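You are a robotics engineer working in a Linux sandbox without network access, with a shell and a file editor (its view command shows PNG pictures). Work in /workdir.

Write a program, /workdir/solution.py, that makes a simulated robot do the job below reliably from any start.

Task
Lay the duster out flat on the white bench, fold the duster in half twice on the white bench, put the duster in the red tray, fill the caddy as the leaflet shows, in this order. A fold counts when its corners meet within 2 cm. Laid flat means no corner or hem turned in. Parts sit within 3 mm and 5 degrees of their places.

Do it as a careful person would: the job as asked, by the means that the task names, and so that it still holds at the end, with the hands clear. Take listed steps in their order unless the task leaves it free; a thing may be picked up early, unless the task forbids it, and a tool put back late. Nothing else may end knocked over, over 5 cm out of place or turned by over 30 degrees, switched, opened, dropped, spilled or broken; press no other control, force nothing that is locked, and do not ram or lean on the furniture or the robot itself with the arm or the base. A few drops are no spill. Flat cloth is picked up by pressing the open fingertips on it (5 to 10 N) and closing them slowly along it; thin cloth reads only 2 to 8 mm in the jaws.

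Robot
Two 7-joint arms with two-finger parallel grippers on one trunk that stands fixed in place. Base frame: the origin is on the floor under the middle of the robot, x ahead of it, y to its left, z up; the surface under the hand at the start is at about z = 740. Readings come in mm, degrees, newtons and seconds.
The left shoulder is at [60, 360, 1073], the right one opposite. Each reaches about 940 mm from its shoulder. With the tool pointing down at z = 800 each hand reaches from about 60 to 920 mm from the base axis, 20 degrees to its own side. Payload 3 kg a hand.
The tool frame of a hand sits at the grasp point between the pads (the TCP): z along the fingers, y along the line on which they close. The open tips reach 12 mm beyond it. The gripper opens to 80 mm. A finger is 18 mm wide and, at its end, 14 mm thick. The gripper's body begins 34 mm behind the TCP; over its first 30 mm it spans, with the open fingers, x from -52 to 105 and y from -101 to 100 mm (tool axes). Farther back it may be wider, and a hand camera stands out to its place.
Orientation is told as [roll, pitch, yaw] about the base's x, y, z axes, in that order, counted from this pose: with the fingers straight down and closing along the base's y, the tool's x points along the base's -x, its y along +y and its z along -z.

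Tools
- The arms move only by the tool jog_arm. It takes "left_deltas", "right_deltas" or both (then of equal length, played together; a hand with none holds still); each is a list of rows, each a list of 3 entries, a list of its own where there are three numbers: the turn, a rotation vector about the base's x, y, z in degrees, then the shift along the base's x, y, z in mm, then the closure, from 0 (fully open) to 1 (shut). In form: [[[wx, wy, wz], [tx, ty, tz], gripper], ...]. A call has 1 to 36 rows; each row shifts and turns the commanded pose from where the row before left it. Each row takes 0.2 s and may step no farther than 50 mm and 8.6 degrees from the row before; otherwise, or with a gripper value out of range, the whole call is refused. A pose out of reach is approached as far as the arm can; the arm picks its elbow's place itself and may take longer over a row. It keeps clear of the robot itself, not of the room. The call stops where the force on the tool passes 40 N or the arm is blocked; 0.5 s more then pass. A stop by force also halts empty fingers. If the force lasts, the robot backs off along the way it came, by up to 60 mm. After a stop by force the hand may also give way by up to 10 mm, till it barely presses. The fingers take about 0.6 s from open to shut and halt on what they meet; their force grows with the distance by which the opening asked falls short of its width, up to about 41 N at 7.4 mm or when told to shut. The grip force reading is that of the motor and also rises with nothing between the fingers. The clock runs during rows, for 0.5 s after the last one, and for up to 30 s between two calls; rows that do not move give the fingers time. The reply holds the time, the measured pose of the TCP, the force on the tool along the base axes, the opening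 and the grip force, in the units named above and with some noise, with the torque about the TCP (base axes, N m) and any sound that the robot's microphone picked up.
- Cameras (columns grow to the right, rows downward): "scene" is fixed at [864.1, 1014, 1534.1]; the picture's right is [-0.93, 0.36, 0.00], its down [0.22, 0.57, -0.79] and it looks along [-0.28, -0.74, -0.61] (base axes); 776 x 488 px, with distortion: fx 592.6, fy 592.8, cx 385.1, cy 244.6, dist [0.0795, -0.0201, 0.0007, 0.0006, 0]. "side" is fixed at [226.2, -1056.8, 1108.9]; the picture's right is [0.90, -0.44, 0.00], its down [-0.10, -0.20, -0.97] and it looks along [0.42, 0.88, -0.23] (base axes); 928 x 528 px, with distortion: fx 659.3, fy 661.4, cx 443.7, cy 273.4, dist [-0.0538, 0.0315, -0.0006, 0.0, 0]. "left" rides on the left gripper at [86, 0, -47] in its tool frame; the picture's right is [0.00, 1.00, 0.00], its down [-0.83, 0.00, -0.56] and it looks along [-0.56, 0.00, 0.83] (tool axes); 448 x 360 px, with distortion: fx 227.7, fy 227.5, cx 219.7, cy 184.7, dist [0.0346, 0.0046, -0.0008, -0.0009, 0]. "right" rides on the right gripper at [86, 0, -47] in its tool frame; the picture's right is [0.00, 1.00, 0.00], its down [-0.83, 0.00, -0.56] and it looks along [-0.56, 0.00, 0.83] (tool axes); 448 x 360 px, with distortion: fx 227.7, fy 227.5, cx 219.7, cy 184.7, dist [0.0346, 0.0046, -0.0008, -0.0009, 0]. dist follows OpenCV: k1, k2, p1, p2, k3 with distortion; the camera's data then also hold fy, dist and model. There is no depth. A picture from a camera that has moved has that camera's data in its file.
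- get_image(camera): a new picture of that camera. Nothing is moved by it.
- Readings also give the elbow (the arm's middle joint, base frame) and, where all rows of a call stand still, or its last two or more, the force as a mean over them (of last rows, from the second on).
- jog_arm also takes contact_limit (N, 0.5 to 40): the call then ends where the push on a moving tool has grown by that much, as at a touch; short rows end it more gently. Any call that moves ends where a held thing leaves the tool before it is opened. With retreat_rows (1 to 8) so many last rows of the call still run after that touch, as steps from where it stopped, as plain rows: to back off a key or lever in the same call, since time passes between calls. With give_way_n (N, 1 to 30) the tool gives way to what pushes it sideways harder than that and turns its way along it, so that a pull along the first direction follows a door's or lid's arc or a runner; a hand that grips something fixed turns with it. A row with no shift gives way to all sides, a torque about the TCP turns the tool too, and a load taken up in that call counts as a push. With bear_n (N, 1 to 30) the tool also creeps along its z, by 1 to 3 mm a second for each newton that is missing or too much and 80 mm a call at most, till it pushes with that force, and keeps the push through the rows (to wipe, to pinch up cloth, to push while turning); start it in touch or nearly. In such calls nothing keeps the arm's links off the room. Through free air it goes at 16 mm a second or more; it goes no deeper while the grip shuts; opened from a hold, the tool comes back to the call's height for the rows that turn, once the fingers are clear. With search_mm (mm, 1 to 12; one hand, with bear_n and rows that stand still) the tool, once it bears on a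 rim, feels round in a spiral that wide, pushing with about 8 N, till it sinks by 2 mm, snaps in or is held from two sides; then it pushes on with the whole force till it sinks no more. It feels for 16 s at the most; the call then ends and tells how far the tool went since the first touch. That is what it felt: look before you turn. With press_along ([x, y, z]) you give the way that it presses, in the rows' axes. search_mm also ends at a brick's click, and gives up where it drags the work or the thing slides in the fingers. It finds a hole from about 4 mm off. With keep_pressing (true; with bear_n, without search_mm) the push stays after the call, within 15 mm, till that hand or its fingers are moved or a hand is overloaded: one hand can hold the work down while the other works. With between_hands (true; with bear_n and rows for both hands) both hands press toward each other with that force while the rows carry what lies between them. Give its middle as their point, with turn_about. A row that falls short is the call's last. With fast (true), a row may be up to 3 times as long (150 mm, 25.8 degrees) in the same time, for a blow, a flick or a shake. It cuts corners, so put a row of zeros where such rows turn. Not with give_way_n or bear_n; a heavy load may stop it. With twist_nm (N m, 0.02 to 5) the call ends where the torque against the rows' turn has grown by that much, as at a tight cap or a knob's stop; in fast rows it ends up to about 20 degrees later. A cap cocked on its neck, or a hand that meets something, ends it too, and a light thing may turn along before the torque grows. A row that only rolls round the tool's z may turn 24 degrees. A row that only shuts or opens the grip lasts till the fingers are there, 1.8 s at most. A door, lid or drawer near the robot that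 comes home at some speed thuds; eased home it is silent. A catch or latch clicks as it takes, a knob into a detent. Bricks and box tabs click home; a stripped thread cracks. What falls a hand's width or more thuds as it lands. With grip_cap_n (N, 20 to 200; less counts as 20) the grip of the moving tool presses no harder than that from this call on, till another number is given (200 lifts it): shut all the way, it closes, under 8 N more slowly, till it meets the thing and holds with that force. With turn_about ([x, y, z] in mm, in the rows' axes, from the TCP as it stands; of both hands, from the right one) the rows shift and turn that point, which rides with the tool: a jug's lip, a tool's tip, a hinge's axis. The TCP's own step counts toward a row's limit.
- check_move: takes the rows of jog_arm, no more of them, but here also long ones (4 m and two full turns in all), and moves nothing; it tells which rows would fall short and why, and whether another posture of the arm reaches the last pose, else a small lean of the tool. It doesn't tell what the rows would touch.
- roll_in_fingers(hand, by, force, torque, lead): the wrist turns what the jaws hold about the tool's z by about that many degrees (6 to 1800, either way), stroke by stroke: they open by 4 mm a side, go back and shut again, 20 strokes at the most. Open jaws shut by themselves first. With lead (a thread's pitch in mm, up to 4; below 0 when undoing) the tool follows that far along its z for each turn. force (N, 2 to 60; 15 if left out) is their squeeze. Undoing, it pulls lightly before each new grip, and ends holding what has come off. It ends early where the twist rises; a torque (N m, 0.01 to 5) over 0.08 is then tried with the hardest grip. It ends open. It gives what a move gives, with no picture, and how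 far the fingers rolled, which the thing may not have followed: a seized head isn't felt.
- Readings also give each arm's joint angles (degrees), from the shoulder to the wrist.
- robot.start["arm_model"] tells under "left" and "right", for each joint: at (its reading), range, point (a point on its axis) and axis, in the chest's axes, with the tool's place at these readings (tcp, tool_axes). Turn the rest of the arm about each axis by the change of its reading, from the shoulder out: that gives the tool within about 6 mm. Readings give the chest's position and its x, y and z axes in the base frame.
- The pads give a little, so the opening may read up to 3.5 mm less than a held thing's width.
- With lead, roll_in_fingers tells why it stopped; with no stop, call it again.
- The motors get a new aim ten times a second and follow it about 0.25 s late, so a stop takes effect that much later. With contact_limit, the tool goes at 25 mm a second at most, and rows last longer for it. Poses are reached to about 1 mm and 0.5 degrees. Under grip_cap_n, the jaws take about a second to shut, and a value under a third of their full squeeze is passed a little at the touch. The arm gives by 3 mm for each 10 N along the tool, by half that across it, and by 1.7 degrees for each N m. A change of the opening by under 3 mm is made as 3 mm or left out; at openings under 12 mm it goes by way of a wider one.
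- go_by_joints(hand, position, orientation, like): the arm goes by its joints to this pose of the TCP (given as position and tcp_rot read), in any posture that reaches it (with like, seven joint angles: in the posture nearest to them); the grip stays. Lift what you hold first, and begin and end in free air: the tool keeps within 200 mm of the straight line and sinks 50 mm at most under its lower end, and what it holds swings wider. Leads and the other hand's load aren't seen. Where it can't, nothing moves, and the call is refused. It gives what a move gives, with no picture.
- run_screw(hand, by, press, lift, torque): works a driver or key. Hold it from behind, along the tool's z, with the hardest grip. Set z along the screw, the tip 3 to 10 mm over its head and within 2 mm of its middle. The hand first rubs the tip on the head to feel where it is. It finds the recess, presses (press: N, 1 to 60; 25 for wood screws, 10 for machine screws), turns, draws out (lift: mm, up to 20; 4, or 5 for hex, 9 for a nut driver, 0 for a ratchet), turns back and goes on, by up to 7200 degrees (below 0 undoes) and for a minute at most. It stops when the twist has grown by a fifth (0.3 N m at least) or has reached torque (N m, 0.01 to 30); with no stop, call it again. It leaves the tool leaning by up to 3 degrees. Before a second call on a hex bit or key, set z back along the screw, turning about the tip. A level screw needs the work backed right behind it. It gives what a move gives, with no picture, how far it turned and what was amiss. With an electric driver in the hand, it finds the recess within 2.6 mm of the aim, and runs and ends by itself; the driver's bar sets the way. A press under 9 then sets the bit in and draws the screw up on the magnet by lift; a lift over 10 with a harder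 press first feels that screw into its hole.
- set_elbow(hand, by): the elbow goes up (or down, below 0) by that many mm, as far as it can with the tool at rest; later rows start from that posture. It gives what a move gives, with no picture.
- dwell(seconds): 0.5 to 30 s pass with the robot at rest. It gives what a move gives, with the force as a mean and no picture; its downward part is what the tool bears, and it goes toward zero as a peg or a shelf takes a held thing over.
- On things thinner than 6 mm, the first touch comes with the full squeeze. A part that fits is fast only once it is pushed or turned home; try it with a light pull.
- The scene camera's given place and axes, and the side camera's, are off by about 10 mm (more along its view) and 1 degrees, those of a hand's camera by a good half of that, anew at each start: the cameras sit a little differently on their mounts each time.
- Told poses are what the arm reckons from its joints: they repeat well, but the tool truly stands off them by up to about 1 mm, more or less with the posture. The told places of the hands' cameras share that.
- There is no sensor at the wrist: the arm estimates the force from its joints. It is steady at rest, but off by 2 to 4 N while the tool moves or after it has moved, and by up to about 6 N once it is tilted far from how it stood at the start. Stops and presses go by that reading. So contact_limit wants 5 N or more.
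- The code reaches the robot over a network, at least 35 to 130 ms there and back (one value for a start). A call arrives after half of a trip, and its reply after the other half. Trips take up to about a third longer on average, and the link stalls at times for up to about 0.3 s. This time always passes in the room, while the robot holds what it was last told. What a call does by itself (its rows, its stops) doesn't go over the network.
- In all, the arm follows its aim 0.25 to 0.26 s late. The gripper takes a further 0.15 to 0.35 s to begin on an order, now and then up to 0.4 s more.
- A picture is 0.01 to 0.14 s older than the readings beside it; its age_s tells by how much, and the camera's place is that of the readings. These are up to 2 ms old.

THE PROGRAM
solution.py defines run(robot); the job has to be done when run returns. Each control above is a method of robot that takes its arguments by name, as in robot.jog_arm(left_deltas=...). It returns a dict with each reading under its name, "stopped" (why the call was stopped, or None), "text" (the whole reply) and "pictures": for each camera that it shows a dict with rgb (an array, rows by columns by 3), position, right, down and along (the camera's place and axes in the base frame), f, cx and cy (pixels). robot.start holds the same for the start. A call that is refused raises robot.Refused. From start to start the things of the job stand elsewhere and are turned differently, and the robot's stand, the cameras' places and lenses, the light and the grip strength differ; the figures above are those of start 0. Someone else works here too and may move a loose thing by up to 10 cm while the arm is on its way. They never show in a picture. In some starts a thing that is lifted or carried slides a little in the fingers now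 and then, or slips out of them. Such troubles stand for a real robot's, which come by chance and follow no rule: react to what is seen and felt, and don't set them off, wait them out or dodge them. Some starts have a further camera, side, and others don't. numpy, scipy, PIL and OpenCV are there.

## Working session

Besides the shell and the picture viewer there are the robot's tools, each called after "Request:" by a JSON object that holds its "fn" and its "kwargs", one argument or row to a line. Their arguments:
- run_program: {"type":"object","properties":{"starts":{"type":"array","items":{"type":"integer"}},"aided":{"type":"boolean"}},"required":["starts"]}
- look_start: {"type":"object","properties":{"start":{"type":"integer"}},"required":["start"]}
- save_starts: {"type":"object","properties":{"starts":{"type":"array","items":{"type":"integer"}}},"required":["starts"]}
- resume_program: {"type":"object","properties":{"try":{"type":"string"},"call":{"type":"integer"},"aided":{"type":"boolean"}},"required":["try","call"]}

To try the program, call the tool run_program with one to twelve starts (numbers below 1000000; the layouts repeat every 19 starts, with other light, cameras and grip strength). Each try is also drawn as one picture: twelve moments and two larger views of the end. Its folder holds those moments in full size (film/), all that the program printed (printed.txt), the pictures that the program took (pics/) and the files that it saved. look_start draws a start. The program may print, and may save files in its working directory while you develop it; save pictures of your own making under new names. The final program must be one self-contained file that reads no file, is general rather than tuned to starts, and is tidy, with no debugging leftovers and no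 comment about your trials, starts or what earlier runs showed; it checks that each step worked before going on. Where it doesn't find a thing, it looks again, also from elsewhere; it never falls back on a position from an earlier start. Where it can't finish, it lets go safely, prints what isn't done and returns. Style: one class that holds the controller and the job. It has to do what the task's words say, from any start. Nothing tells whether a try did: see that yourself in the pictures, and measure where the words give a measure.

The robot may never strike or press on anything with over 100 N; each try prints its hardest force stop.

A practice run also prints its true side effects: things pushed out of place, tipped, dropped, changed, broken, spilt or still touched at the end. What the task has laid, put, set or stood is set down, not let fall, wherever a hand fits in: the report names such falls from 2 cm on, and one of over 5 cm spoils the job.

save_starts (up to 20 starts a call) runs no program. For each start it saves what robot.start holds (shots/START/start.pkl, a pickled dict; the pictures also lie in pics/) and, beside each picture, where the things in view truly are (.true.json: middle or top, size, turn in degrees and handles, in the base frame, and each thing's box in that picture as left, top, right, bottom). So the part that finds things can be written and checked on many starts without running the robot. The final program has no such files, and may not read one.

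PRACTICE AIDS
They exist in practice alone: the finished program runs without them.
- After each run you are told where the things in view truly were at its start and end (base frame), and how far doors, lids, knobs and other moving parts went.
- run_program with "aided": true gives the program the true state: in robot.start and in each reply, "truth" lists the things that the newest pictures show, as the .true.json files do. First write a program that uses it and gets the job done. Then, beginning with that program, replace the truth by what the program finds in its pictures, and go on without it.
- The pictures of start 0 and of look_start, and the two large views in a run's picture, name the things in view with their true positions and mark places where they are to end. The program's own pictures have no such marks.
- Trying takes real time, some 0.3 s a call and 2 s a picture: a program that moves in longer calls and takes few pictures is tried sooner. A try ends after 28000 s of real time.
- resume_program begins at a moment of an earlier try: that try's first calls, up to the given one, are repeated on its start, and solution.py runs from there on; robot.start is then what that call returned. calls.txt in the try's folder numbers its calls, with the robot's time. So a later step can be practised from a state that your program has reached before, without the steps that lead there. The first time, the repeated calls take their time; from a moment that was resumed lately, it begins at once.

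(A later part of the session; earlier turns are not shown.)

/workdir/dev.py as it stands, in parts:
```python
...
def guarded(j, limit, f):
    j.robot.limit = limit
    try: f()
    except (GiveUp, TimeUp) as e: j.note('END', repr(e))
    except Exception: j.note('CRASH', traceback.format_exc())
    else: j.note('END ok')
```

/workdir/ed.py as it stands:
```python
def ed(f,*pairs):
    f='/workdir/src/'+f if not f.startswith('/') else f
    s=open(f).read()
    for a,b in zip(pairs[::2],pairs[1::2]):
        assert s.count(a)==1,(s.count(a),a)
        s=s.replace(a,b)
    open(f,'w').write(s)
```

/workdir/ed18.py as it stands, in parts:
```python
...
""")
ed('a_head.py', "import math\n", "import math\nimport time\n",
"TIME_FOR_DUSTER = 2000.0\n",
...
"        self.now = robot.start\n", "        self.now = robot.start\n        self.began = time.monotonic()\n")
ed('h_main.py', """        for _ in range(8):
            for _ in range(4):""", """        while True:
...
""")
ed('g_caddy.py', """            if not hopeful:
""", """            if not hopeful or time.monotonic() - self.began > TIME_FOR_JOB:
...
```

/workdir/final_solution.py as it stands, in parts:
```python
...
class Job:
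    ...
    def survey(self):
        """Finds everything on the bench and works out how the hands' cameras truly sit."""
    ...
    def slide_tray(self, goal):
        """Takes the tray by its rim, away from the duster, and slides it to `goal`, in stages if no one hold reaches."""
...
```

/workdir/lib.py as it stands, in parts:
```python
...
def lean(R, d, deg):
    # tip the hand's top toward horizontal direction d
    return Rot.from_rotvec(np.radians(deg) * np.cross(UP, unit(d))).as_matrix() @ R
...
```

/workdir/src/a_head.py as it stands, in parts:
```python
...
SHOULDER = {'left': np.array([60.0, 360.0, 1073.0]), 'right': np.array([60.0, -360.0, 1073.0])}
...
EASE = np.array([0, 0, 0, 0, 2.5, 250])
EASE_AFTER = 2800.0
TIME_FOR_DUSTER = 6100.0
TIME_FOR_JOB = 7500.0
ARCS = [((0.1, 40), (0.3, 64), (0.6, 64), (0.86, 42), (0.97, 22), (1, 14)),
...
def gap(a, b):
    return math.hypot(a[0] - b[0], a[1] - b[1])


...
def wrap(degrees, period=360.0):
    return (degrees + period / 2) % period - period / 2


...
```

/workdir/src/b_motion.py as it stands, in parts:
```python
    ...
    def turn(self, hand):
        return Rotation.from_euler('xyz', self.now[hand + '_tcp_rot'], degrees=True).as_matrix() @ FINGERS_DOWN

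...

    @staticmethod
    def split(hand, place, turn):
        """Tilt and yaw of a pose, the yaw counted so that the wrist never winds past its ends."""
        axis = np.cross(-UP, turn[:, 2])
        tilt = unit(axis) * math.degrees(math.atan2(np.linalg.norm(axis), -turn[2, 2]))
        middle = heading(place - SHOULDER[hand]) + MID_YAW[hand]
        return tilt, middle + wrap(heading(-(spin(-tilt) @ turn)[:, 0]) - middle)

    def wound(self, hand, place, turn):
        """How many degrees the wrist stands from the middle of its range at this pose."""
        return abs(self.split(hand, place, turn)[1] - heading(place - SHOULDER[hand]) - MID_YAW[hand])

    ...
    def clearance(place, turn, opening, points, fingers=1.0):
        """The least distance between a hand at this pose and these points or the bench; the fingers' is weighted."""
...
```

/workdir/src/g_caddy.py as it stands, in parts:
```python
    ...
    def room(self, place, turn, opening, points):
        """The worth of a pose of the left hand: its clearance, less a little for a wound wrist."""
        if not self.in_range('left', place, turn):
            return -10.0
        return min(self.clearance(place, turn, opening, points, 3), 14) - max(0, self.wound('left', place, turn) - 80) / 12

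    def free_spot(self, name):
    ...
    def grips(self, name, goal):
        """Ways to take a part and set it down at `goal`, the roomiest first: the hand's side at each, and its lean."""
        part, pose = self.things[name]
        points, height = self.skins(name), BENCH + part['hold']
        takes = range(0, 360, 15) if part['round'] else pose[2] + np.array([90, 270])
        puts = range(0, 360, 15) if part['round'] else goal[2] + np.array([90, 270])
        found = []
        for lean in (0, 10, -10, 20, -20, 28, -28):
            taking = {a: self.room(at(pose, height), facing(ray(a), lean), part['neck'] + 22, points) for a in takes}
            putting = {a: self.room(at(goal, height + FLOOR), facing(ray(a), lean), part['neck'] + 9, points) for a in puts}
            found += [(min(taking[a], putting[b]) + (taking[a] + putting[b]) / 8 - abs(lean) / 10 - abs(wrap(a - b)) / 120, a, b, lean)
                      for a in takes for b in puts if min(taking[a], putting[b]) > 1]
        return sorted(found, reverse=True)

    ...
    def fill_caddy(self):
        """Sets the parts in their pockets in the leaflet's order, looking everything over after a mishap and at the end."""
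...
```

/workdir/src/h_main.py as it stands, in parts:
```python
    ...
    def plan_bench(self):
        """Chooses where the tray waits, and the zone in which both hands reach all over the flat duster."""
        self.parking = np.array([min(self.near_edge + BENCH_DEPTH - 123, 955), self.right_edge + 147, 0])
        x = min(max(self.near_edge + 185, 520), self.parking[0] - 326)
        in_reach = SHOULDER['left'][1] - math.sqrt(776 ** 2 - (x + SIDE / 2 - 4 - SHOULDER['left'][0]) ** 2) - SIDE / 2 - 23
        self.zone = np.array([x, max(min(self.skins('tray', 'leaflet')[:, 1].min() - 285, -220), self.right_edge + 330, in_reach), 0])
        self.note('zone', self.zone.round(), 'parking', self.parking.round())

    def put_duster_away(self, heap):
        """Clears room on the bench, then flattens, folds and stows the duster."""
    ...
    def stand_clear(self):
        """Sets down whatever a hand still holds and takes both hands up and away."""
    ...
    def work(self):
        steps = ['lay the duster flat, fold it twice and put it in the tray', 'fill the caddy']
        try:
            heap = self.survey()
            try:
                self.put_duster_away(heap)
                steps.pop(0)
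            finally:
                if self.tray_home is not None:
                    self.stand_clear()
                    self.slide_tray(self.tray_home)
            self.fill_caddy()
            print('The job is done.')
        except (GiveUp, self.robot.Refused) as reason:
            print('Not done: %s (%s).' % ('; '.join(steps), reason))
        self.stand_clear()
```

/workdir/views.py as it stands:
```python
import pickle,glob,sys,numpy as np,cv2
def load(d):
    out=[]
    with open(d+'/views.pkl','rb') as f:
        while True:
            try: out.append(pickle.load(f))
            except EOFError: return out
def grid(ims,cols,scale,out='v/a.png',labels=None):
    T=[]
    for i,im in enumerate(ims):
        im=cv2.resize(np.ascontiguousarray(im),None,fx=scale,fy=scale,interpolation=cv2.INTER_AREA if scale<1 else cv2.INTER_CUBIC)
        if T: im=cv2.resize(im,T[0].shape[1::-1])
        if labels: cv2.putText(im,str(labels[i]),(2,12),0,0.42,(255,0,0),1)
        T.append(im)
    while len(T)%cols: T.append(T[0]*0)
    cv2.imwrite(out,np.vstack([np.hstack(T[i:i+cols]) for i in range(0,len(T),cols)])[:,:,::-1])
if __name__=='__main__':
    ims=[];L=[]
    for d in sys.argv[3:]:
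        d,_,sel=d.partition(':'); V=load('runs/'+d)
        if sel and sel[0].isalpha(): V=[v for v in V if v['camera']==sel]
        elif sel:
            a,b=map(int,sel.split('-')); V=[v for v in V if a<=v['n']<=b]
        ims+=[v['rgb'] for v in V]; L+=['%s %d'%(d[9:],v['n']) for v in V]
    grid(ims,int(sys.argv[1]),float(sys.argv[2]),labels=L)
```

Request:
{"fn": "run_program", "kwargs": {
  "starts": [190,191,193,194,195,196,197,199,201,202,205,206],
  "aided": false
}}

```text
start 190: the program ran to its end; ended at 2109 s after 1171 calls; force stops 19, the hardest at 45 N; side effects: none; picture: runs/053_start190/film.png
truly, at the start (base frame, mm): duster middle [550.0, -4.0, 762.0], its own corners [[452.0, 65.0, 750.0], [511.0, -35.0, 742.0], [512.0, -84.0, 755.0], [622.0, 50.0, 741.0]], 28% lying open; white bench top [648.0, 50.0, 740.0], turned -90.0 degrees; red tray top [498.0, -275.0, 744.0], turned -90.0 degrees; cleaning caddy middle [621.0, 270.0, 757.0], turned -176.0 degrees; alcohol bottle middle [447.0, 396.0, 792.0], turned -6.0 degrees; swab tube middle [419.0, 326.0, 791.0], turned 10.0 degrees; contact cleaner can middle [482.0, 592.0, 794.0], turned -78.0 degrees; inspection loupe middle [414.0, 464.0, 769.0], turned 41.0 degrees; abrasive block middle [525.0, 416.0, 772.0], turned -118.0 degrees; grease pot middle [448.0, 218.0, 770.0], turned 63.0 degrees; terminal brush middle [355.0, 509.0, 781.0], turned -93.0 degrees; leaflet middle [854.0, 342.0, 873.0], turned -87.0 degrees; red tray middle [498.0, -275.0, 752.0], turned -90.0 degrees
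truly, at the end (base frame, mm): duster middle [500.0, -268.0, 749.0], its own corners [[419.0, -196.0, 752.0], [430.0, -191.0, 752.0], [421.0, -181.0, 745.0], [424.0, -189.0, 752.0]], 26% lying open; white bench top [648.0, 50.0, 740.0], turned -90.0 degrees; red tray top [501.0, -274.0, 744.0], turned -92.0 degrees; cleaning caddy middle [622.0, 270.0, 757.0], turned -176.0 degrees; alcohol bottle middle [700.0, 241.0, 796.0], turned -6.0 degrees; swab tube middle [648.0, 238.0, 795.0], turned 10.0 degrees; contact cleaner can middle [597.0, 235.0, 798.0], turned -78.0 degrees; inspection loupe middle [545.0, 230.0, 773.0], turned 41.0 degrees; abrasive block middle [688.0, 309.0, 776.0], turned -176.0 degrees; grease pot middle [620.0, 303.0, 774.0], turned 64.0 degrees; terminal brush middle [551.0, 299.0, 785.0], turned -176.0 degrees; red tray middle [501.0, -274.0, 752.0], turned -92.0 degrees
A fold is not neat; the duster is opened again.
A fold is not neat; the duster is opened again.
The duster does not lie neatly in the tray; it is folded anew.
The duster does not lie neatly in the tray; it is folded anew.
The job is done.

start 191: the program ran to its end; ended at 1275 s after 729 calls; force stops 15, the hardest at 40 N; side effects: none; picture: runs/053_start191/film.png
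truly, at the start (base frame, mm): duster middle [618.0, -84.0, 762.0], its own corners [[515.0, -71.0, 747.0], [587.0, -127.0, 741.0], [587.0, -180.0, 749.0], [633.0, 16.0, 741.0]], 21% lying open; white bench top [698.0, -50.0, 740.0], turned -90.0 degrees; red tray top [548.0, -375.0, 744.0], turned -90.0 degrees; cleaning caddy middle [615.0, 269.0, 757.0], turned 142.0 degrees; alcohol bottle middle [440.0, 329.0, 792.0], turned 83.0 degrees; swab tube middle [372.0, 362.0, 791.0], turned -125.0 degrees; contact cleaner can middle [422.0, 74.0, 794.0], turned 111.0 degrees; inspection loupe middle [432.0, 415.0, 769.0], turned 81.0 degrees; abrasive block middle [587.0, 87.0, 772.0], turned -123.0 degrees; grease pot middle [399.0, 484.0, 770.0], turned 10.0 degrees; terminal brush middle [522.0, 475.0, 781.0], turned 139.0 degrees; red tray middle [548.0, -375.0, 752.0], turned -90.0 degrees; leaflet middle [860.0, 168.0, 873.0], turned -90.0 degrees
truly, at the end (base frame, mm): duster middle [554.0, -362.0, 748.0], its own corners [[481.0, -277.0, 757.0], [486.0, -274.0, 757.0], [489.0, -271.0, 752.0], [491.0, -283.0, 766.0]], 26% lying open; white bench top [698.0, -50.0, 740.0], turned -90.0 degrees; red tray top [549.0, -374.0, 744.0], turned -90.0 degrees; cleaning caddy middle [615.0, 269.0, 757.0], turned 142.0 degrees; alcohol bottle middle [654.0, 195.0, 796.0], turned 83.0 degrees; swab tube middle [613.0, 228.0, 795.0], turned -124.0 degrees; contact cleaner can middle [574.0, 258.0, 798.0], turned 110.0 degrees; inspection loupe middle [532.0, 291.0, 773.0], turned 95.0 degrees; abrasive block middle [691.0, 253.0, 776.0], turned 142.0 degrees; grease pot middle [635.0, 295.0, 774.0], turned -21.0 degrees; terminal brush middle [580.0, 338.0,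 785.0], turned -38.0 degrees; red tray middle [549.0, -374.0, 752.0], turned -90.0 degrees
A fold is not neat; the duster is opened again.
The duster does not lie neatly in the tray; it is folded anew.
The job is done.

start 193: the program ran to its end; ended at 2191 s after 1175 calls; force stops 31, the hardest at 40 N; side effects: none; picture: runs/053_start193/film.png
truly, at the start (base frame, mm): duster middle [673.0, -46.0, 763.0], its own corners [[586.0, -4.0, 756.0], [635.0, -62.0, 741.0], [648.0, -122.0, 763.0], [695.0, 53.0, 741.0]], 24% lying open; white bench top [698.0, -50.0, 740.0], turned -90.0 degrees; red tray top [548.0, -375.0, 744.0], turned -90.0 degrees; cleaning caddy middle [662.0, 286.0, 757.0], turned -173.0 degrees; alcohol bottle middle [450.0, 202.0, 792.0], turned 91.0 degrees; swab tube middle [423.0, 260.0, 791.0], turned -133.0 degrees; contact cleaner can middle [561.0, 433.0, 794.0], turned 146.0 degrees; inspection loupe middle [428.0, -21.0, 769.0], turned -109.0 degrees; abrasive block middle [476.0, 505.0, 772.0], turned 79.0 degrees; grease pot middle [444.0, 399.0, 770.0], turned 61.0 degrees; terminal brush middle [573.0, 63.0, 781.0], turned -148.0 degrees; red tray middle [548.0, -375.0, 752.0], turned -90.0 degrees
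truly, at the end (base frame, mm): duster middle [382.0, -326.0, 741.0], its own corners [[333.0, -268.0, 637.0], [377.0, -498.0, 744.0], [364.0, -381.0, 673.0], [479.0, -164.0, 752.0]], 29% lying open; white bench top [698.0, -50.0, 740.0], turned -90.0 degrees; red tray top [546.0, -374.0, 744.0], turned -90.0 degrees; cleaning caddy middle [662.0, 286.0, 757.0], turned -173.0 degrees; alcohol bottle middle [450.0, 202.0, 792.0], turned 91.0 degrees; swab tube middle [423.0, 260.0, 791.0], turned -133.0 degrees; contact cleaner can middle [561.0, 433.0, 794.0], turned 146.0 degrees; inspection loupe middle [428.0, 59.0, 769.0], turned -109.0 degrees; abrasive block middle [476.0, 505.0, 772.0], turned 79.0 degrees; grease pot middle [444.0, 399.0, 770.0], turned 61.0 degrees; terminal brush middle [573.0, 63.0, 781.0], turned -148.0 degrees; red tray middle [546.0, -374.0, 752.0], turned -90.0 degrees
The duster does not lie neatly in the tray; it is folded anew.
A fold is not neat; the duster is opened again.
A fold is not neat; the duster is opened again.
A fold is not neat; the duster is opened again.
Not done: lay the duster flat, fold it twice and put it in the tray; fill the caddy (the duster could not be laid flat and folded).

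start 194: the program ran to its end; ended at 2057 s after 1107 calls; force stops 21, the hardest at 40 N; side effects: none; picture: runs/053_start194/film.png
truly, at the start (base frame, mm): duster middle [583.0, -17.0, 761.0], its own corners [[490.0, 55.0, 741.0], [559.0, -33.0, 741.0], [547.0, -68.0, 751.0], [652.0, 66.0, 741.0]], 25% lying open; white bench top [648.0, 50.0, 740.0], turned -90.0 degrees; red tray top [498.0, -275.0, 744.0], turned -90.0 degrees; cleaning caddy middle [615.0, 296.0, 757.0], turned 35.0 degrees; alcohol bottle middle [328.0, 433.0, 792.0], turned -119.0 degrees; swab tube middle [339.0, 507.0, 791.0], turned 49.0 degrees; contact cleaner can middle [431.0, 587.0, 794.0], turned -142.0 degrees; inspection loupe middle [403.0, 330.0, 769.0], turned 61.0 degrees; abrasive block middle [401.0, 247.0, 772.0], turned -85.0 degrees; grease pot middle [445.0, 458.0, 770.0], turned -86.0 degrees; terminal brush middle [536.0, 133.0, 781.0], turned 44.0 degrees; red tray middle [498.0, -275.0, 752.0], turned -90.0 degrees
truly, at the end (base frame, mm): duster middle [530.0, -99.0, 766.0], its own corners [[501.0, -142.0, 741.0], [491.0, -93.0, 745.0], [577.0, -116.0, 741.0], [562.0, -138.0, 741.0]], 16% lying open; white bench top [648.0, 50.0, 740.0], turned -90.0 degrees; red tray top [499.0, -276.0, 744.0], turned -90.0 degrees; cleaning caddy middle [615.0, 296.0, 757.0], turned 35.0 degrees; alcohol bottle middle [328.0, 433.0, 792.0], turned -119.0 degrees; swab tube middle [339.0, 507.0, 791.0], turned 49.0 degrees; contact cleaner can middle [431.0, 587.0, 794.0], turned -142.0 degrees; inspection loupe middle [403.0, 330.0, 769.0], turned 61.0 degrees; abrasive block middle [401.0, 247.0, 772.0], turned -85.0 degrees;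 grease pot middle [445.0, 458.0, 770.0], turned -86.0 degrees; terminal brush middle [536.0, 133.0, 781.0], turned 44.0 degrees; red tray middle [499.0, -276.0, 752.0], turned -90.0 degrees
A fold is not neat; the duster is opened again.
A fold is not neat; the duster is opened again.
A fold is not neat; the duster is opened again.
The duster slipped or the arms fell short; it is set down.
The duster does not lie neatly in the tray; it is folded anew.
The duster does not lie neatly in the tray; it is folded anew.
Not done: lay the duster flat, fold it twice and put it in the tray; fill the caddy (the duster could not be laid flat and folded).

start 195: the program ran to its end; ended at 2082 s after 1147 calls; force stops 15, the hardest at 45 N; side effects: none; picture: runs/053_start195/film.png
truly, at the start (base frame, mm): duster middle [614.0, -78.0, 764.0], its own corners [[524.0, -16.0, 752.0], [551.0, -94.0, 742.0], [565.0, -138.0, 741.0], [667.0, -25.0, 741.0]], 23% lying open; white bench top [748.0, -50.0, 740.0], turned -90.0 degrees; red tray top [598.0, -375.0, 744.0], turned -90.0 degrees; cleaning caddy middle [704.0, 179.0, 757.0], turned 116.0 degrees; alcohol bottle middle [466.0, 270.0, 792.0], turned 69.0 degrees; swab tube middle [494.0, 371.0, 791.0], turned 94.0 degrees; contact cleaner can middle [554.0, 224.0, 794.0], turned 12.0 degrees; inspection loupe middle [516.0, 74.0, 769.0], turned -83.0 degrees; abrasive block middle [478.0, 438.0, 772.0], turned 157.0 degrees; grease pot middle [601.0, 347.0, 770.0], turned -19.0 degrees; terminal brush middle [539.0, 133.0, 781.0], turned 179.0 degrees; red tray middle [598.0, -375.0, 752.0], turned -90.0 degrees; leaflet middle [953.0, 213.0, 873.0], turned -98.0 degrees
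truly, at the end (base frame, mm): duster middle [430.0, -321.0, 750.0], its own corners [[389.0, -341.0, 632.0], [515.0, -181.0, 746.0], [413.0, -200.0, 755.0], [475.0, -413.0, 741.0]], 26% lying open; white bench top [748.0, -50.0, 740.0], turned -90.0 degrees; red tray top [599.0, -374.0, 744.0], turned -90.0 degrees; cleaning caddy middle [704.0, 179.0, 757.0], turned 116.0 degrees; alcohol bottle middle [466.0, 270.0, 792.0], turned 69.0 degrees; swab tube middle [494.0, 371.0, 791.0], turned 94.0 degrees; contact cleaner can middle [554.0, 224.0, 794.0], turned 12.0 degrees; inspection loupe middle [689.0, 449.0, 769.0], turned -84.0 degrees; abrasive block middle [478.0, 438.0, 772.0], turned 157.0 degrees; grease pot middle [601.0, 347.0, 770.0], turned -19.0 degrees; terminal brush middle [539.0, 133.0, 781.0], turned 179.0 degrees; red tray middle [599.0, -374.0, 752.0], turned -90.0 degrees
A fold is not neat; the duster is opened again.
A fold is not neat; the duster is opened again.
The duster does not lie neatly in the tray; it is folded anew.
The duster does not lie neatly in the tray; it is folded anew.
A fold is not neat; the duster is opened again.
Not done: lay the duster flat, fold it twice and put it in the tray; fill the caddy (the duster could not be laid flat and folded).

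start 196: the program ran to its end; ended at 1307 s after 754 calls; force stops 17, the hardest at 46 N; side effects: none; picture: runs/053_start196/film.png
truly, at the start (base frame, mm): duster middle [617.0, -48.0, 763.0], its own corners [[518.0, 3.0, 746.0], [578.0, -75.0, 754.0], [577.0, -117.0, 745.0], [719.0, 10.0, 741.0]], 26% lying open; white bench top [698.0, 0.0, 740.0], turned -90.0 degrees; red tray top [548.0, -325.0, 744.0], turned -90.0 degrees; cleaning caddy middle [701.0, 246.0, 757.0], turned 70.0 degrees; alcohol bottle middle [502.0, 254.0, 792.0], turned 150.0 degrees; swab tube middle [438.0, 487.0, 791.0], turned -97.0 degrees; contact cleaner can middle [570.0, 231.0, 794.0], turned -176.0 degrees; inspection loupe middle [408.0, 149.0, 769.0], turned 174.0 degrees; abrasive block middle [434.0, 304.0, 772.0], turned 128.0 degrees; grease pot middle [507.0, 113.0, 770.0], turned 92.0 degrees; terminal brush middle [496.0, 439.0, 781.0], turned 4.0 degrees; red tray middle [548.0, -325.0, 752.0], turned -90.0 degrees; leaflet middle [922.0, 294.0, 873.0], turned -90.0 degrees
truly, at the end (base frame, mm): duster middle [553.0, -313.0, 748.0], its own corners [[473.0, -233.0, 753.0], [479.0, -229.0, 748.0], [479.0, -224.0, 747.0], [479.0, -237.0, 754.0]], 26% lying open; white bench top [698.0, 0.0, 740.0], turned -90.0 degrees; red tray top [549.0, -325.0, 744.0], turned -90.0 degrees; cleaning caddy middle [701.0, 246.0, 757.0], turned 70.0 degrees; alcohol bottle middle [644.0, 186.0, 796.0], turned 151.0 degrees; swab tube middle [662.0, 237.0, 795.0], turned -97.0 degrees; contact cleaner can middle [680.0, 283.0, 798.0], turned -176.0 degrees; inspection loupe middle [697.0, 332.0, 773.0], turned 174.0 degrees; abrasive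 block middle [710.0, 169.0, 776.0], turned 70.0 degrees; grease pot middle [733.0, 235.0, 774.0], turned 92.0 degrees; terminal brush middle [757.0, 300.0, 785.0], turned 70.0 degrees; red tray middle [549.0, -325.0, 752.0], turned -90.0 degrees
A fold is not neat; the duster is opened again.
A fold is not neat; the duster is opened again.
The job is done.

start 197: the program ran to its end; ended at 2061 s after 1156 calls; force stops 29, the hardest at 58 N; side effects: none; picture: runs/053_start197/film.png
truly, at the start (base frame, mm): duster middle [589.0, -24.0, 762.0], its own corners [[516.0, 68.0, 741.0], [571.0, -38.0, 741.0], [597.0, -191.0, 741.0], [631.0, 47.0, 741.0]], 31% lying open; white bench top [648.0, -50.0, 740.0], turned -90.0 degrees; red tray top [498.0, -375.0, 744.0], turned -90.0 degrees; cleaning caddy middle [595.0, 293.0, 757.0], turned 95.0 degrees; alcohol bottle middle [500.0, 473.0, 792.0], turned 126.0 degrees; swab tube middle [451.0, 308.0, 791.0], turned 71.0 degrees; contact cleaner can middle [332.0, 104.0, 794.0], turned 123.0 degrees; inspection loupe middle [445.0, 389.0, 769.0], turned 157.0 degrees; abrasive block middle [427.0, 66.0, 772.0], turned 92.0 degrees; grease pot middle [493.0, 70.0, 770.0], turned -123.0 degrees; terminal brush middle [440.0, 205.0, 781.0], turned 92.0 degrees; leaflet middle [809.0, 313.0, 873.0], turned -91.0 degrees; red tray middle [498.0, -375.0, 752.0], turned -90.0 degrees
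truly, at the end (base frame, mm): duster middle [459.0, -562.0, 758.0], its own corners [[459.0, -518.0, 741.0], [396.0, -492.0, 777.0], [367.0, -484.0, 742.0], [567.0, -578.0, 741.0]], 20% lying open; white bench top [648.0, -50.0, 740.0], turned -90.0 degrees; red tray top [497.0, -374.0, 744.0], turned -91.0 degrees; cleaning caddy middle [595.0, 293.0, 757.0], turned 95.0 degrees; alcohol bottle middle [500.0, 473.0, 792.0], turned 126.0 degrees; swab tube middle [451.0, 308.0, 791.0], turned 71.0 degrees; contact cleaner can middle [332.0, 104.0, 794.0], turned 123.0 degrees; inspection loupe middle [445.0, 389.0, 769.0], turned 157.0 degrees; abrasive block middle [427.0, 66.0, 772.0], turned 92.0 degrees; grease pot middle [493.0, 70.0, 770.0], turned -123.0 degrees; terminal brush middle [440.0, 205.0, 781.0], turned 92.0 degrees; red tray middle [497.0, -374.0, 752.0], turned -91.0 degrees
The duster does not lie neatly in the tray; it is folded anew.
A fold is not neat; the duster is opened again.
A fold is not neat; the duster is opened again.
The duster slipped or the arms fell short; it is set down.
The duster does not lie neatly in the tray; it is folded anew.
Not done: lay the duster flat, fold it twice and put it in the tray; fill the caddy (the duster could not be laid flat and folded).

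start 199: the program ran to its end; ended at 1110 s after 612 calls; force stops 11, the hardest at 40 N; side effects: none; picture: runs/053_start199/film.png
truly, at the start (base frame, mm): duster middle [452.0, -127.0, 763.0], its own corners [[359.0, -64.0, 752.0], [406.0, -143.0, 757.0], [414.0, -190.0, 756.0], [524.0, -72.0, 741.0]], 26% lying open; white bench top [598.0, -50.0, 740.0], turned -90.0 degrees; red tray top [448.0, -375.0, 744.0], turned -90.0 degrees; cleaning caddy middle [528.0, 171.0, 757.0], turned 105.0 degrees; alcohol bottle middle [351.0, 209.0, 792.0], turned 8.0 degrees; swab tube middle [381.0, 494.0, 791.0], turned -41.0 degrees; contact cleaner can middle [332.0, 322.0, 794.0], turned -30.0 degrees; inspection loupe middle [395.0, 305.0, 769.0], turned 2.0 degrees; abrasive block middle [562.0, 402.0, 772.0], turned 174.0 degrees; grease pot middle [388.0, 53.0, 770.0], turned 99.0 degrees; terminal brush middle [477.0, 453.0, 781.0], turned -1.0 degrees; leaflet middle [780.0, 196.0, 873.0], turned -89.0 degrees; red tray middle [448.0, -375.0, 752.0], turned -90.0 degrees
truly, at the end (base frame, mm): duster middle [453.0, -365.0, 748.0], its own corners [[374.0, -287.0, 746.0], [376.0, -281.0, 745.0], [389.0, -279.0, 751.0], [376.0, -285.0, 760.0]], 26% lying open; white bench top [598.0, -50.0, 740.0], turned -90.0 degrees; red tray top [449.0, -373.0, 744.0], turned -91.0 degrees; cleaning caddy middle [524.0, 170.0, 757.0], turned 104.0 degrees; alcohol bottle middle [511.0, 86.0, 796.0], turned 6.0 degrees; swab tube middle [498.0, 140.0, 795.0], turned -42.0 degrees; contact cleaner can middle [332.0, 322.0, 794.0], turned -30.0 degrees; inspection loupe middle [473.0, 238.0, 773.0], turned -29.0 degrees; abrasive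 block middle [574.0, 110.0, 776.0], turned 104.0 degrees; grease pot middle [557.0, 177.0, 774.0], turned 97.0 degrees; terminal brush middle [541.0, 245.0, 785.0], turned 105.0 degrees; red tray middle [449.0, -373.0, 752.0], turned -91.0 degrees; leaflet middle [780.0, 196.0, 873.0], turned -89.0 degrees
The can is not seated yet; looking again.
The can is not seated yet; looking again.
The can is not seated yet; looking again.
The can is not seated yet; looking again.
The can is not seated yet; looking again.
The can is not seated yet; looking again.
The can is not seated yet; looking again.
Not done: fill the caddy (not in the caddy: can).

start 201: the program ran to its end; ended at 2121 s after 1170 calls; force stops 43, the hardest at 48 N; side effects: none; picture: runs/053_start201/film.png
truly, at the start (base frame, mm): duster middle [617.0, -6.0, 761.0], its own corners [[540.0, 79.0, 751.0], [565.0, -13.0, 742.0], [547.0, -124.0, 748.0], [746.0, 44.0, 741.0]], 30% lying open; white bench top [698.0, 0.0, 740.0], turned -90.0 degrees; red tray top [548.0, -325.0, 744.0], turned -90.0 degrees; cleaning caddy middle [706.0, 382.0, 757.0], turned 72.0 degrees; alcohol bottle middle [485.0, 178.0, 792.0], turned 109.0 degrees; swab tube middle [462.0, 60.0, 791.0], turned 84.0 degrees; contact cleaner can middle [551.0, 439.0, 794.0], turned 44.0 degrees; inspection loupe middle [571.0, 274.0, 769.0], turned 163.0 degrees; abrasive block middle [684.0, 214.0, 772.0], turned 76.0 degrees; grease pot middle [469.0, 431.0, 770.0], turned -172.0 degrees; terminal brush middle [451.0, 275.0, 781.0], turned -37.0 degrees; red tray middle [548.0, -325.0, 752.0], turned -90.0 degrees; leaflet middle [918.0, 324.0, 873.0], turned -89.0 degrees
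truly, at the end (base frame, mm): duster middle [479.0, -167.0, 752.0], its own corners [[330.0, -293.0, 744.0], [343.0, -174.0, 740.0], [574.0, -16.0, 745.0], [509.0, -84.0, 741.0]], 33% lying open; white bench top [698.0, 0.0, 740.0], turned -90.0 degrees; red tray top [550.0, -325.0, 744.0], turned -90.0 degrees; cleaning caddy middle [706.0, 382.0, 757.0], turned 72.0 degrees; alcohol bottle middle [485.0, 178.0, 792.0], turned 109.0 degrees; swab tube middle [462.0, 60.0, 791.0], turned 84.0 degrees; contact cleaner can middle [551.0, 439.0, 794.0], turned 44.0 degrees; inspection loupe middle [571.0, 274.0, 769.0], turned 163.0 degrees; abrasive block middle [684.0, 214.0, 772.0], turned 76.0 degrees; grease pot middle [469.0, 431.0, 770.0], turned -172.0 degrees; terminal brush middle [451.0, 275.0, 781.0], turned -37.0 degrees; red tray middle [550.0, -325.0, 752.0], turned -90.0 degrees
The duster does not lie neatly in the tray; it is folded anew.
A fold is not neat; the duster is opened again.
A fold is not neat; the duster is opened again.
A fold is not neat; the duster is opened again.
A fold is not neat; the duster is opened again.
A fold is not neat; the duster is opened again.
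Not done: lay the duster flat, fold it twice and put it in the tray; fill the caddy (the duster could not be laid flat and folded).

start 202: the program ran to its end; ended at 766 s after 432 calls; force stops 3, the hardest at 41 N; side effects: none; picture: runs/053_start202/film.png
truly, at the start (base frame, mm): duster middle [670.0, 71.0, 764.0], its own corners [[584.0, 146.0, 745.0], [614.0, 53.0, 741.0], [631.0, 34.0, 751.0], [733.0, 156.0, 741.0]], 25% lying open; white bench top [698.0, 50.0, 740.0], turned -90.0 degrees; red tray top [548.0, -275.0, 744.0], turned -90.0 degrees; cleaning caddy middle [692.0, 369.0, 757.0], turned -61.0 degrees; alcohol bottle middle [384.0, 392.0, 792.0], turned 174.0 degrees; swab tube middle [554.0, 440.0, 791.0], turned 85.0 degrees; contact cleaner can middle [542.0, 288.0, 794.0], turned 110.0 degrees; inspection loupe middle [551.0, 186.0, 769.0], turned -135.0 degrees; abrasive block middle [401.0, 565.0, 772.0], turned -20.0 degrees; grease pot middle [457.0, 496.0, 770.0], turned 156.0 degrees; terminal brush middle [424.0, 233.0, 781.0], turned -162.0 degrees; red tray middle [548.0, -275.0, 752.0], turned -90.0 degrees; leaflet middle [931.0, 356.0, 873.0], turned -89.0 degrees
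truly, at the end (base frame, mm): duster middle [545.0, -274.0, 748.0], its own corners [[459.0, -201.0, 755.0], [463.0, -202.0, 755.0], [461.0, -200.0, 748.0], [461.0, -200.0, 749.0]], 26% lying open; white bench top [698.0, 50.0, 740.0], turned -90.0 degrees; red tray top [549.0, -274.0, 744.0], turned -89.0 degrees; cleaning caddy middle [692.0, 369.0, 757.0], turned -61.0 degrees; alcohol bottle middle [685.0, 452.0, 796.0], turned 174.0 degrees; swab tube middle [711.0, 404.0, 795.0], turned 86.0 degrees; contact cleaner can middle [735.0, 361.0, 798.0], turned 113.0 degrees; inspection loupe middle [761.0, 316.0, 773.0], turned -135.0 degrees; abrasive block middle [628.0, 414.0, 776.0], turned -61.0 degrees; grease pot middle [663.0, 353.0, 774.0], turned 156.0 degrees; terminal brush middle [696.0, 291.0, 785.0], turned -60.0 degrees; red tray middle [549.0, -274.0, 752.0], turned -89.0 degrees
The job is done.

start 205: the program ran to its end; ended at 713 s after 399 calls; force stops 7, the hardest at 40 N; side effects: none; picture: runs/053_start205/film.png
truly, at the start (base frame, mm): duster middle [581.0, -89.0, 763.0], its own corners [[501.0, -14.0, 744.0], [537.0, -103.0, 749.0], [525.0, -145.0, 746.0], [631.0, -17.0, 741.0]], 24% lying open; white bench top [698.0, -50.0, 740.0], turned -90.0 degrees; red tray top [548.0, -375.0, 744.0], turned -90.0 degrees; cleaning caddy middle [685.0, 331.0, 757.0], turned -168.0 degrees; alcohol bottle middle [634.0, 122.0, 792.0], turned -124.0 degrees; swab tube middle [456.0, 105.0, 791.0], turned 14.0 degrees; contact cleaner can middle [500.0, 257.0, 794.0], turned 78.0 degrees; inspection loupe middle [473.0, 355.0, 769.0], turned 145.0 degrees; abrasive block middle [400.0, 366.0, 772.0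], turned -118.0 degrees; grease pot middle [403.0, 201.0, 770.0], turned -142.0 degrees; terminal brush middle [653.0, 202.0, 781.0], turned -42.0 degrees; red tray middle [548.0, -375.0, 752.0], turned -90.0 degrees
truly, at the end (base frame, mm): duster middle [565.0, -352.0, 748.0], its own corners [[510.0, -259.0, 754.0], [512.0, -257.0, 754.0], [511.0, -257.0, 765.0], [516.0, -273.0, 757.0]], 26% lying open; white bench top [698.0, -50.0, 740.0], turned -90.0 degrees; red tray top [550.0, -375.0, 744.0], turned -91.0 degrees; cleaning caddy middle [685.0, 331.0, 757.0], turned -168.0 degrees; alcohol bottle middle [767.0, 314.0, 796.0], turned -124.0 degrees; swab tube middle [714.0, 302.0, 795.0], turned 13.0 degrees; contact cleaner can middle [665.0, 292.0, 798.0], turned 77.0 degrees; inspection loupe middle [615.0, 281.0, 773.0], turned 163.0 degrees; abrasive block middle [747.0, 379.0, 776.0], turned -167.0 degrees; grease pot middle [678.0, 364.0, 774.0], turned -142.0 degrees; terminal brush middle [609.0, 349.0, 785.0], turned 12.0 degrees; red tray middle [550.0, -375.0, 752.0], turned -91.0 degrees
The loupe is not seated yet; looking again.
The job is done.

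start 206: the program ran to its end; ended at 1920 s after 1015 calls; force stops 6, the hardest at 40 N; side effects: none; picture: runs/053_start206/film.png
truly, at the start (base frame, mm): duster middle [564.0, -25.0, 764.0], its own corners [[486.0, 46.0, 759.0], [504.0, -37.0, 742.0], [513.0, -95.0, 773.0], [628.0, 65.0, 741.0]], 26% lying open; white bench top [698.0, 0.0, 740.0], turned -90.0 degrees; red tray top [548.0, -325.0, 744.0], turned -90.0 degrees; cleaning caddy middle [584.0, 216.0, 757.0], turned -98.0 degrees; alcohol bottle middle [543.0, 504.0, 792.0], turned -75.0 degrees; swab tube middle [454.0, 303.0, 791.0], turned 18.0 degrees; contact cleaner can middle [436.0, 405.0, 794.0], turned 51.0 degrees; inspection loupe middle [656.0, 380.0, 769.0], turned -7.0 degrees; abrasive block middle [457.0, 531.0, 772.0], turned 159.0 degrees; grease pot middle [588.0, 391.0, 770.0], turned 2.0 degrees; terminal brush middle [465.0, 228.0, 781.0], turned -39.0 degrees; leaflet middle [819.0, 330.0, 873.0], turned -87.0 degrees; red tray middle [548.0, -325.0, 752.0], turned -90.0 degrees
truly, at the end (base frame, mm): duster middle [424.0, -196.0, 744.0], its own corners [[348.0, -347.0, 668.0], [342.0, -38.0, 750.0], [630.0, -162.0, 750.0], [422.0, -282.0, 741.0]], 46% lying open; white bench top [698.0, 0.0, 740.0], turned -90.0 degrees; red tray top [545.0, -324.0, 744.0], turned -90.0 degrees; cleaning caddy middle [584.0, 216.0, 757.0], turned -98.0 degrees; alcohol bottle middle [543.0, 504.0, 792.0], turned -75.0 degrees; swab tube middle [454.0, 303.0, 791.0], turned 18.0 degrees; contact cleaner can middle [436.0, 405.0, 794.0], turned 51.0 degrees; inspection loupe middle [656.0, 380.0, 769.0], turned -7.0 degrees; abrasive block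 middle [457.0, 531.0, 772.0], turned 159.0 degrees; grease pot middle [588.0, 391.0, 770.0], turned 2.0 degrees; terminal brush middle [465.0, 228.0, 781.0], turned -39.0 degrees; red tray middle [545.0, -324.0, 752.0], turned -90.0 degrees
A fold is not neat; the duster is opened again.
A fold is not neat; the duster is opened again.
The duster does not lie neatly in the tray; it is folded anew.
The duster does not lie neatly in the tray; it is folded anew.
Not done: lay the duster flat, fold it twice and put it in the tray; fill the caddy (the duster could not be laid flat and folded).
```

```bash
cd /workdir; tail -130 runs/053_start199/calls.txt | awk '{printf "%s:%s ", $2, substr($4,1,3)}'; echo; ls runs/053_start199/pics | tail -5; ls runs/053_start199/pics | wc -l; cat runs/053_start199/pics/$(ls runs/053_start199/pics | grep json | tail -1) | head -c 900; echo; grep -h "take can" runs/*_start{9,28,47,66,104,123,142,161,180}/log.txt 2>/dev/null | head; grep -h -B3 -A6 "take can" runs/051_start161/log.txt | cut -c1-250; cat kink.py 2>/dev/null | head -5; sed -n 1,40p wr.py
```

```text
868.5:jog 868.6:get 874.1:jog 874.2:get 877.4:jog 877.5:get 884.0:jog 884.1:get 887.7:jog 887.8:get 888.5:che 891.9:jog 892.9:jog 893.0:get 894.3:jog 895.1:jog 895.9:jog 897.3:jog 900.2:go_ 902.2:jog 902.3:get 905.1:jog 905.2:get 907.3:jog 907.4:get 910.9:jog 911.0:get 916.5:jog 916.5:get 919.8:jog 919.9:get 926.7:jog 926.8:get 930.4:jog 930.5:get 931.2:che 934.4:jog 935.4:jog 935.5:get 936.8:jog 937.6:jog 938.4:jog 939.8:jog 942.7:go_ 944.7:jog 944.8:get 947.6:jog 947.7:get 949.8:jog 949.9:get 953.4:jog 953.5:get 958.9:jog 959.0:get 962.2:jog 962.3:get 969.0:jog 969.1:get 972.7:jog 972.9:get 973.6:che 976.8:jog 977.8:jog 977.9:get 979.3:jog 980.0:jog 980.9:jog 982.2:jog 985.3:go_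 987.3:jog 987.4:get 990.2:jog 990.3:get 992.4:jog 992.4:get 996.0:jog 996.1:get 1001.5:jog 1001.6:get 1004.8:jog 1004.9:get 1011.6:jog 1011.7:get 1015.3:jog 1015.4:get 1016.0:che 1021.4:jog 1022.4:jog 1022.5:get 1024.0:jog 1025.8:jog 1027.7:jog 1031.1:jog 1031.2:get 1035.6:jog 1037.6:jog 1040.2:jog 1041.4:jog 1043.4:jog 1043.5:che 1045.2:jog 1046.2:jog 1046.3:get 1047.7:jog 1049.5:jog 1051.2:jog 1054.8:jog 1054.9:get 1057.9:jog 1059.6:jog 1078.6:jog 1079.7:jog 1080.7:jog 1082.5:jog 1082.6:che 1085.4:jog 1086.4:jog 1086.5:get 1087.7:jog 1089.5:jog 1091.2:jog 1095.4:jog 1095.5:get 1097.9:jog 1099.9:jog 1102.3:jog 1103.5:jog 1105.3:jog 1106.3:jog 1109.7:jog 
644_left.png
654_left.json
654_left.png
660_left.json
660_left.png
286
{"position": [460.1, 225.2, 933.5], "right": [-0.2684, 0.9633, -0.0045], "down": [0.7987, 0.2252, 0.558], "along": [0.5386, 0.1461, -0.8298], "f": 227.7, "cx": 219.7, "cy": 184.7, "fy": 227.5, "dist": [0.0346, 0.0046, -0.0008, -0.0009, 0], "model": "radial", "age_s": 0.044}
[405 685.1|2808] take can 180 0 0.49 [-0.1  0.7 -3.3] [0.86] err [-0.9  1.1 21.4]
[399 676.7|2795] STOP stopped in row 9 (left hand): the force on the tool changed by as much as was asked; the c [474. 240. 791.] [-0.5, -0.8, -2.7]
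[399 676.7|2795] seat loupe [0.4 0.  0.2] [-0.5, -0.8, -2.7] 29.5
[401 679.9|2798] PUT loupe True True 14.890431019638655
[405 685.1|2808] take can 180 0 0.49 [-0.1  0.7 -3.3] [0.86] err [-0.9  1.1 21.4]
[408 690.0|2814] gripped 29.4 [-1.3, -1.7, 4.5]
[410 692.8|2822] caddy 180 [0.2 0.8 0. ] [1.] err [-0.1  2.5  0.6] pocket err [-0.3  2.1]
[413 699.6|2834] STOP stopped in row 8 (left hand): the force on the tool changed by as much as was asked; the c [488. 191. 843.] [-2.2, -0.7, -1.5]
[413 699.6|2834] seat can [-0.1  0.4  1.7] [-2.2, -0.7, -1.5] 29.4
[415 702.1|2837] PUT can True True 17.5
[415 702.1|2837] left joints [-70.0, -60.0, 91.0, 139.0, 70.0, 67.0, -25.0]
import sys,re,glob,ast,numpy as np,collections
from views import load
rows=[]
for d in sorted(sum((glob.glob('runs/'+g) for g in sys.argv[1].split(',')),[])):
    try: lines=[l for l in open(d+'/log.txt') if l[0]=='[']
import sys, glob, re, numpy as np, cv2
from views import load, grid
from top import rect, J
exec(open('core.py').read())
J.near_edge = J.right_edge = None; J.note = lambda *a: None
def wr(v, h, s=1.0):
    J.mount['right'] = v['mount']
    o = J.patch(v, J.yellow, h); c = o.mean(0)
    im, fn = rect(v, c[:2], 190, s, 740 + h)
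    m = np.zeros(im.shape[:2], np.uint8); cv2.fillPoly(m, [np.array([fn(p) for p in o], np.int32)], 1)
    d = cv2.distanceTransform(m, cv2.DIST_L2, 3)
    g = np.log(im[..., :2].astype(np.float32).sum(2) + 8)
    w = (d > 4).astype(np.float32)
    b = lambda sg: cv2.GaussianBlur(g * w, (0, 0), sg) / (cv2.GaussianBlur(w, (0, 0), sg) + 1e-6)
    r = (b(1.5) - b(7)) * w
    return im, r, d
if __name__ == '__main__':
  ims, lab = [], []
  for d in sorted(glob.glob('runs/' + sys.argv[1])):
    L = [re.match(r'\[\s*(\d+)\s+([\d.]+)\|\s*(\d+)\] (.*)', l) for l in open(d + '/log.txt')]
    L = [(int(m[1]), m[4]) for m in L if m]
    V = load(d); seen = set()
    for n, s in L:
        if s.startswith(sys.argv[2]):
            v = [v for v in V if v['n'] <= n][-1]
            C = np.array(v['truth']['duster']['own_corners'])
            if C.tobytes() in seen: continue
            seen.add(C.tobytes())
            im, r, dd = wr(v, 5 if sys.argv[2] == 'FOLD1' else 9)
            if sys.argv[2] == 'FOLD1':
                C = C[np.argsort(C[:, 1])]; e = max(gap(*C[:2]), gap(*C[2:]))
            else: e = max(gap(p, q) for p in C for q in C)
            a = np.abs(r[dd > 4])
            ims.append(np.repeat(np.clip(128 + r * 1500, 0, 255).astype(np.uint8)[..., None], 3, 2)); lab.append('%s %d e%.0f p98 %.3f rms %.3f' % (d[14:], n, e, np.percentile(a, 98), np.sqrt((a**2).mean())))
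  grid(ims, 6, 0.8, labels=lab)
```

View /workdir/runs/053_start199/film.png

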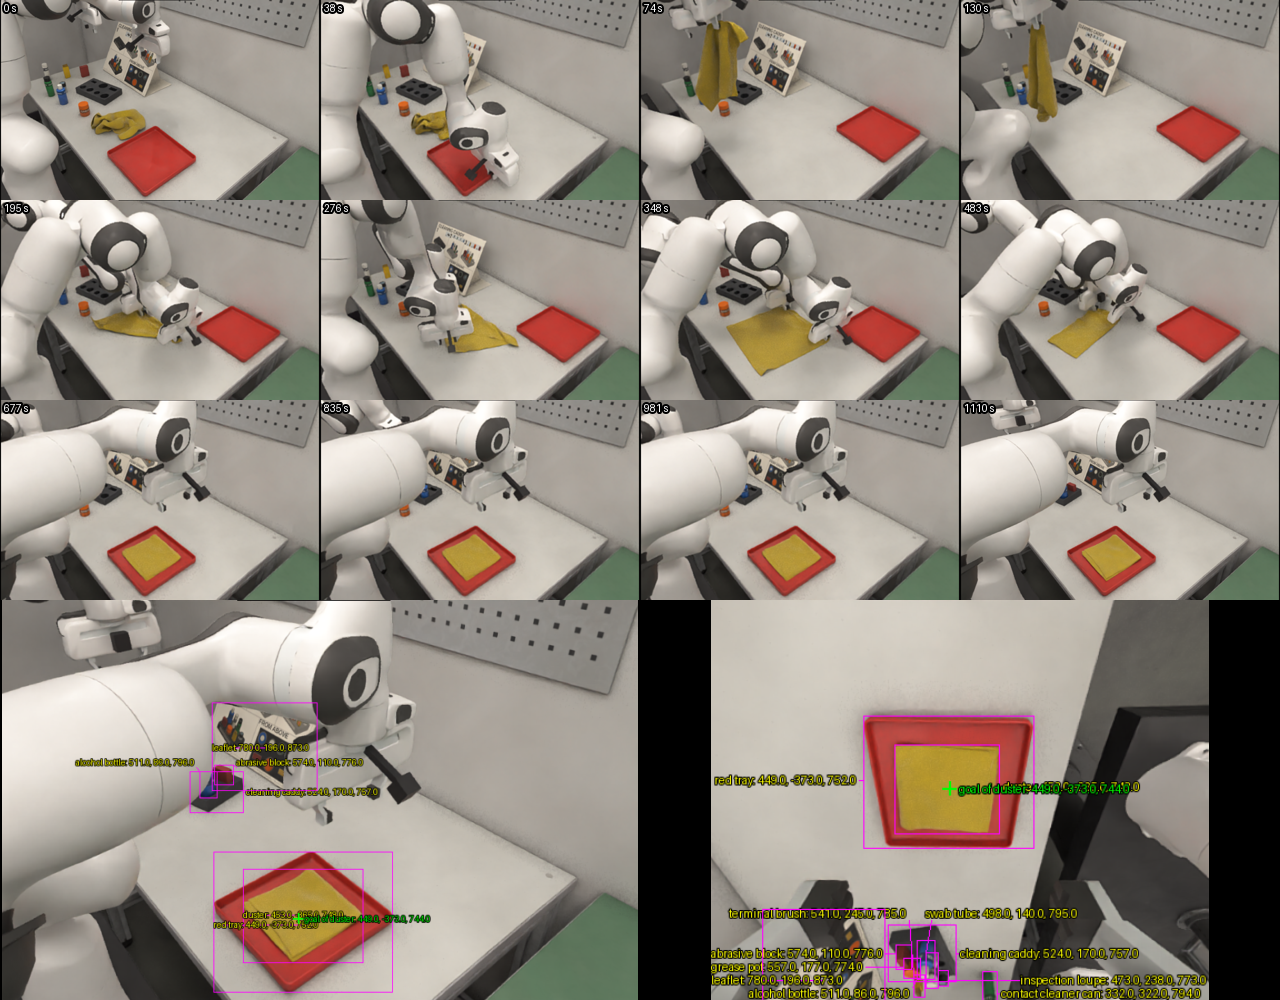

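```bash
cd /workdir && cp -r src src_ctx17c && python3 - <<'E'
from ed import ed
ed('b_motion.py',"""    @staticmethod
    def in_range(hand, place, turn):
        return 260 < np.linalg.norm((place - 207 * turn[:, 2] - SHOULDER[hand])[:2]) < 786
""","""    @staticmethod
    def stretch(hand, place, turn):
        \"\"\"How far out from its shoulder the wrist stands at this pose.\"\"\"
        return gap(place - 207 * turn[:, 2], SHOULDER[hand])

    def in_range(self, hand, place, turn):
        return 260 < self.stretch(hand, place, turn) < 786
""")
ed('g_caddy.py',"""less a little for a wound wrist.""","""less a little for a wound wrist or a tightly folded arm.""",
"""        return min(self.clearance(place, turn, opening, points, 3), 14) - max(0, self.wound('left', place, turn) - 80) / 12
""","""        strain = max(0, self.wound('left', place, turn) - 80) / 12 + max(0, 305 - self.stretch('left', place, turn)) / 6
        return min(self.clearance(place, turn, opening, points, 3), 14) - strain
""",
"""the roomiest first: the hand's side at each, and its lean.""","""the roomiest first but varied after a miss: the hand's side at each, and its lean.""",
"""            found += [(min(taking[a], putting[b]) + (taking[a] + putting[b]) / 8 - abs(lean) / 10 - abs(wrap(a - b)) / 120, a, b, lean)
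""","""            whim = {a: self.luck.uniform(0, 2 * int(self.misses[name])) - abs(lean) / 10 for a in takes}
            found += [(min(taking[a], putting[b]) + (taking[a] + putting[b]) / 8 + whim[a] - abs(wrap(a - b)) / 120, a, b, lean)
""")
ed('h_main.py',"""        steps = ['lay the duster flat, fold it twice and put it in the tray', 'fill the caddy']
        try:
            heap = self.survey()
            try:
                self.put_duster_away(heap)
                steps.pop(0)
            finally:
                if self.tray_home is not None:
                    self.stand_clear()
                    self.slide_tray(self.tray_home)
            self.fill_caddy()
""","""        steps = ['lay the duster flat, fold it twice and put it in the tray', 'have the tray in its place', 'fill the caddy']
        try:
            self.put_duster_away(self.survey())
            steps.pop(0)
            if self.tray_home is not None:
                self.stand_clear()
                self.slide_tray(self.tray_home)
            steps.pop(0)
            self.fill_caddy()
""")
ed('a_head.py',"TIME_FOR_DUSTER = 6100.0","TIME_FOR_DUSTER = 23500.0","TIME_FOR_JOB = 7500.0","TIME_FOR_JOB = 27300.0","EASE_AFTER = 2800.0","EASE_AFTER = 2400.0")
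E
python3 final.py && cat > e30.py <<'E'

class Exp(Dev):
    pass
def run(robot):
    j = Exp(robot)
    def go():
        j.survey(); j.plan_bench(); j.fill_caddy()
    guarded(j, 600, go)
E
./mk.sh e29.py && python3 t18.py 2>&1 | grep -c "\] True"; ./mk.sh e30.py
```

```text
uncalled __init__
bad attrs set()
unused top []
1683 lines; longest 166
19
```

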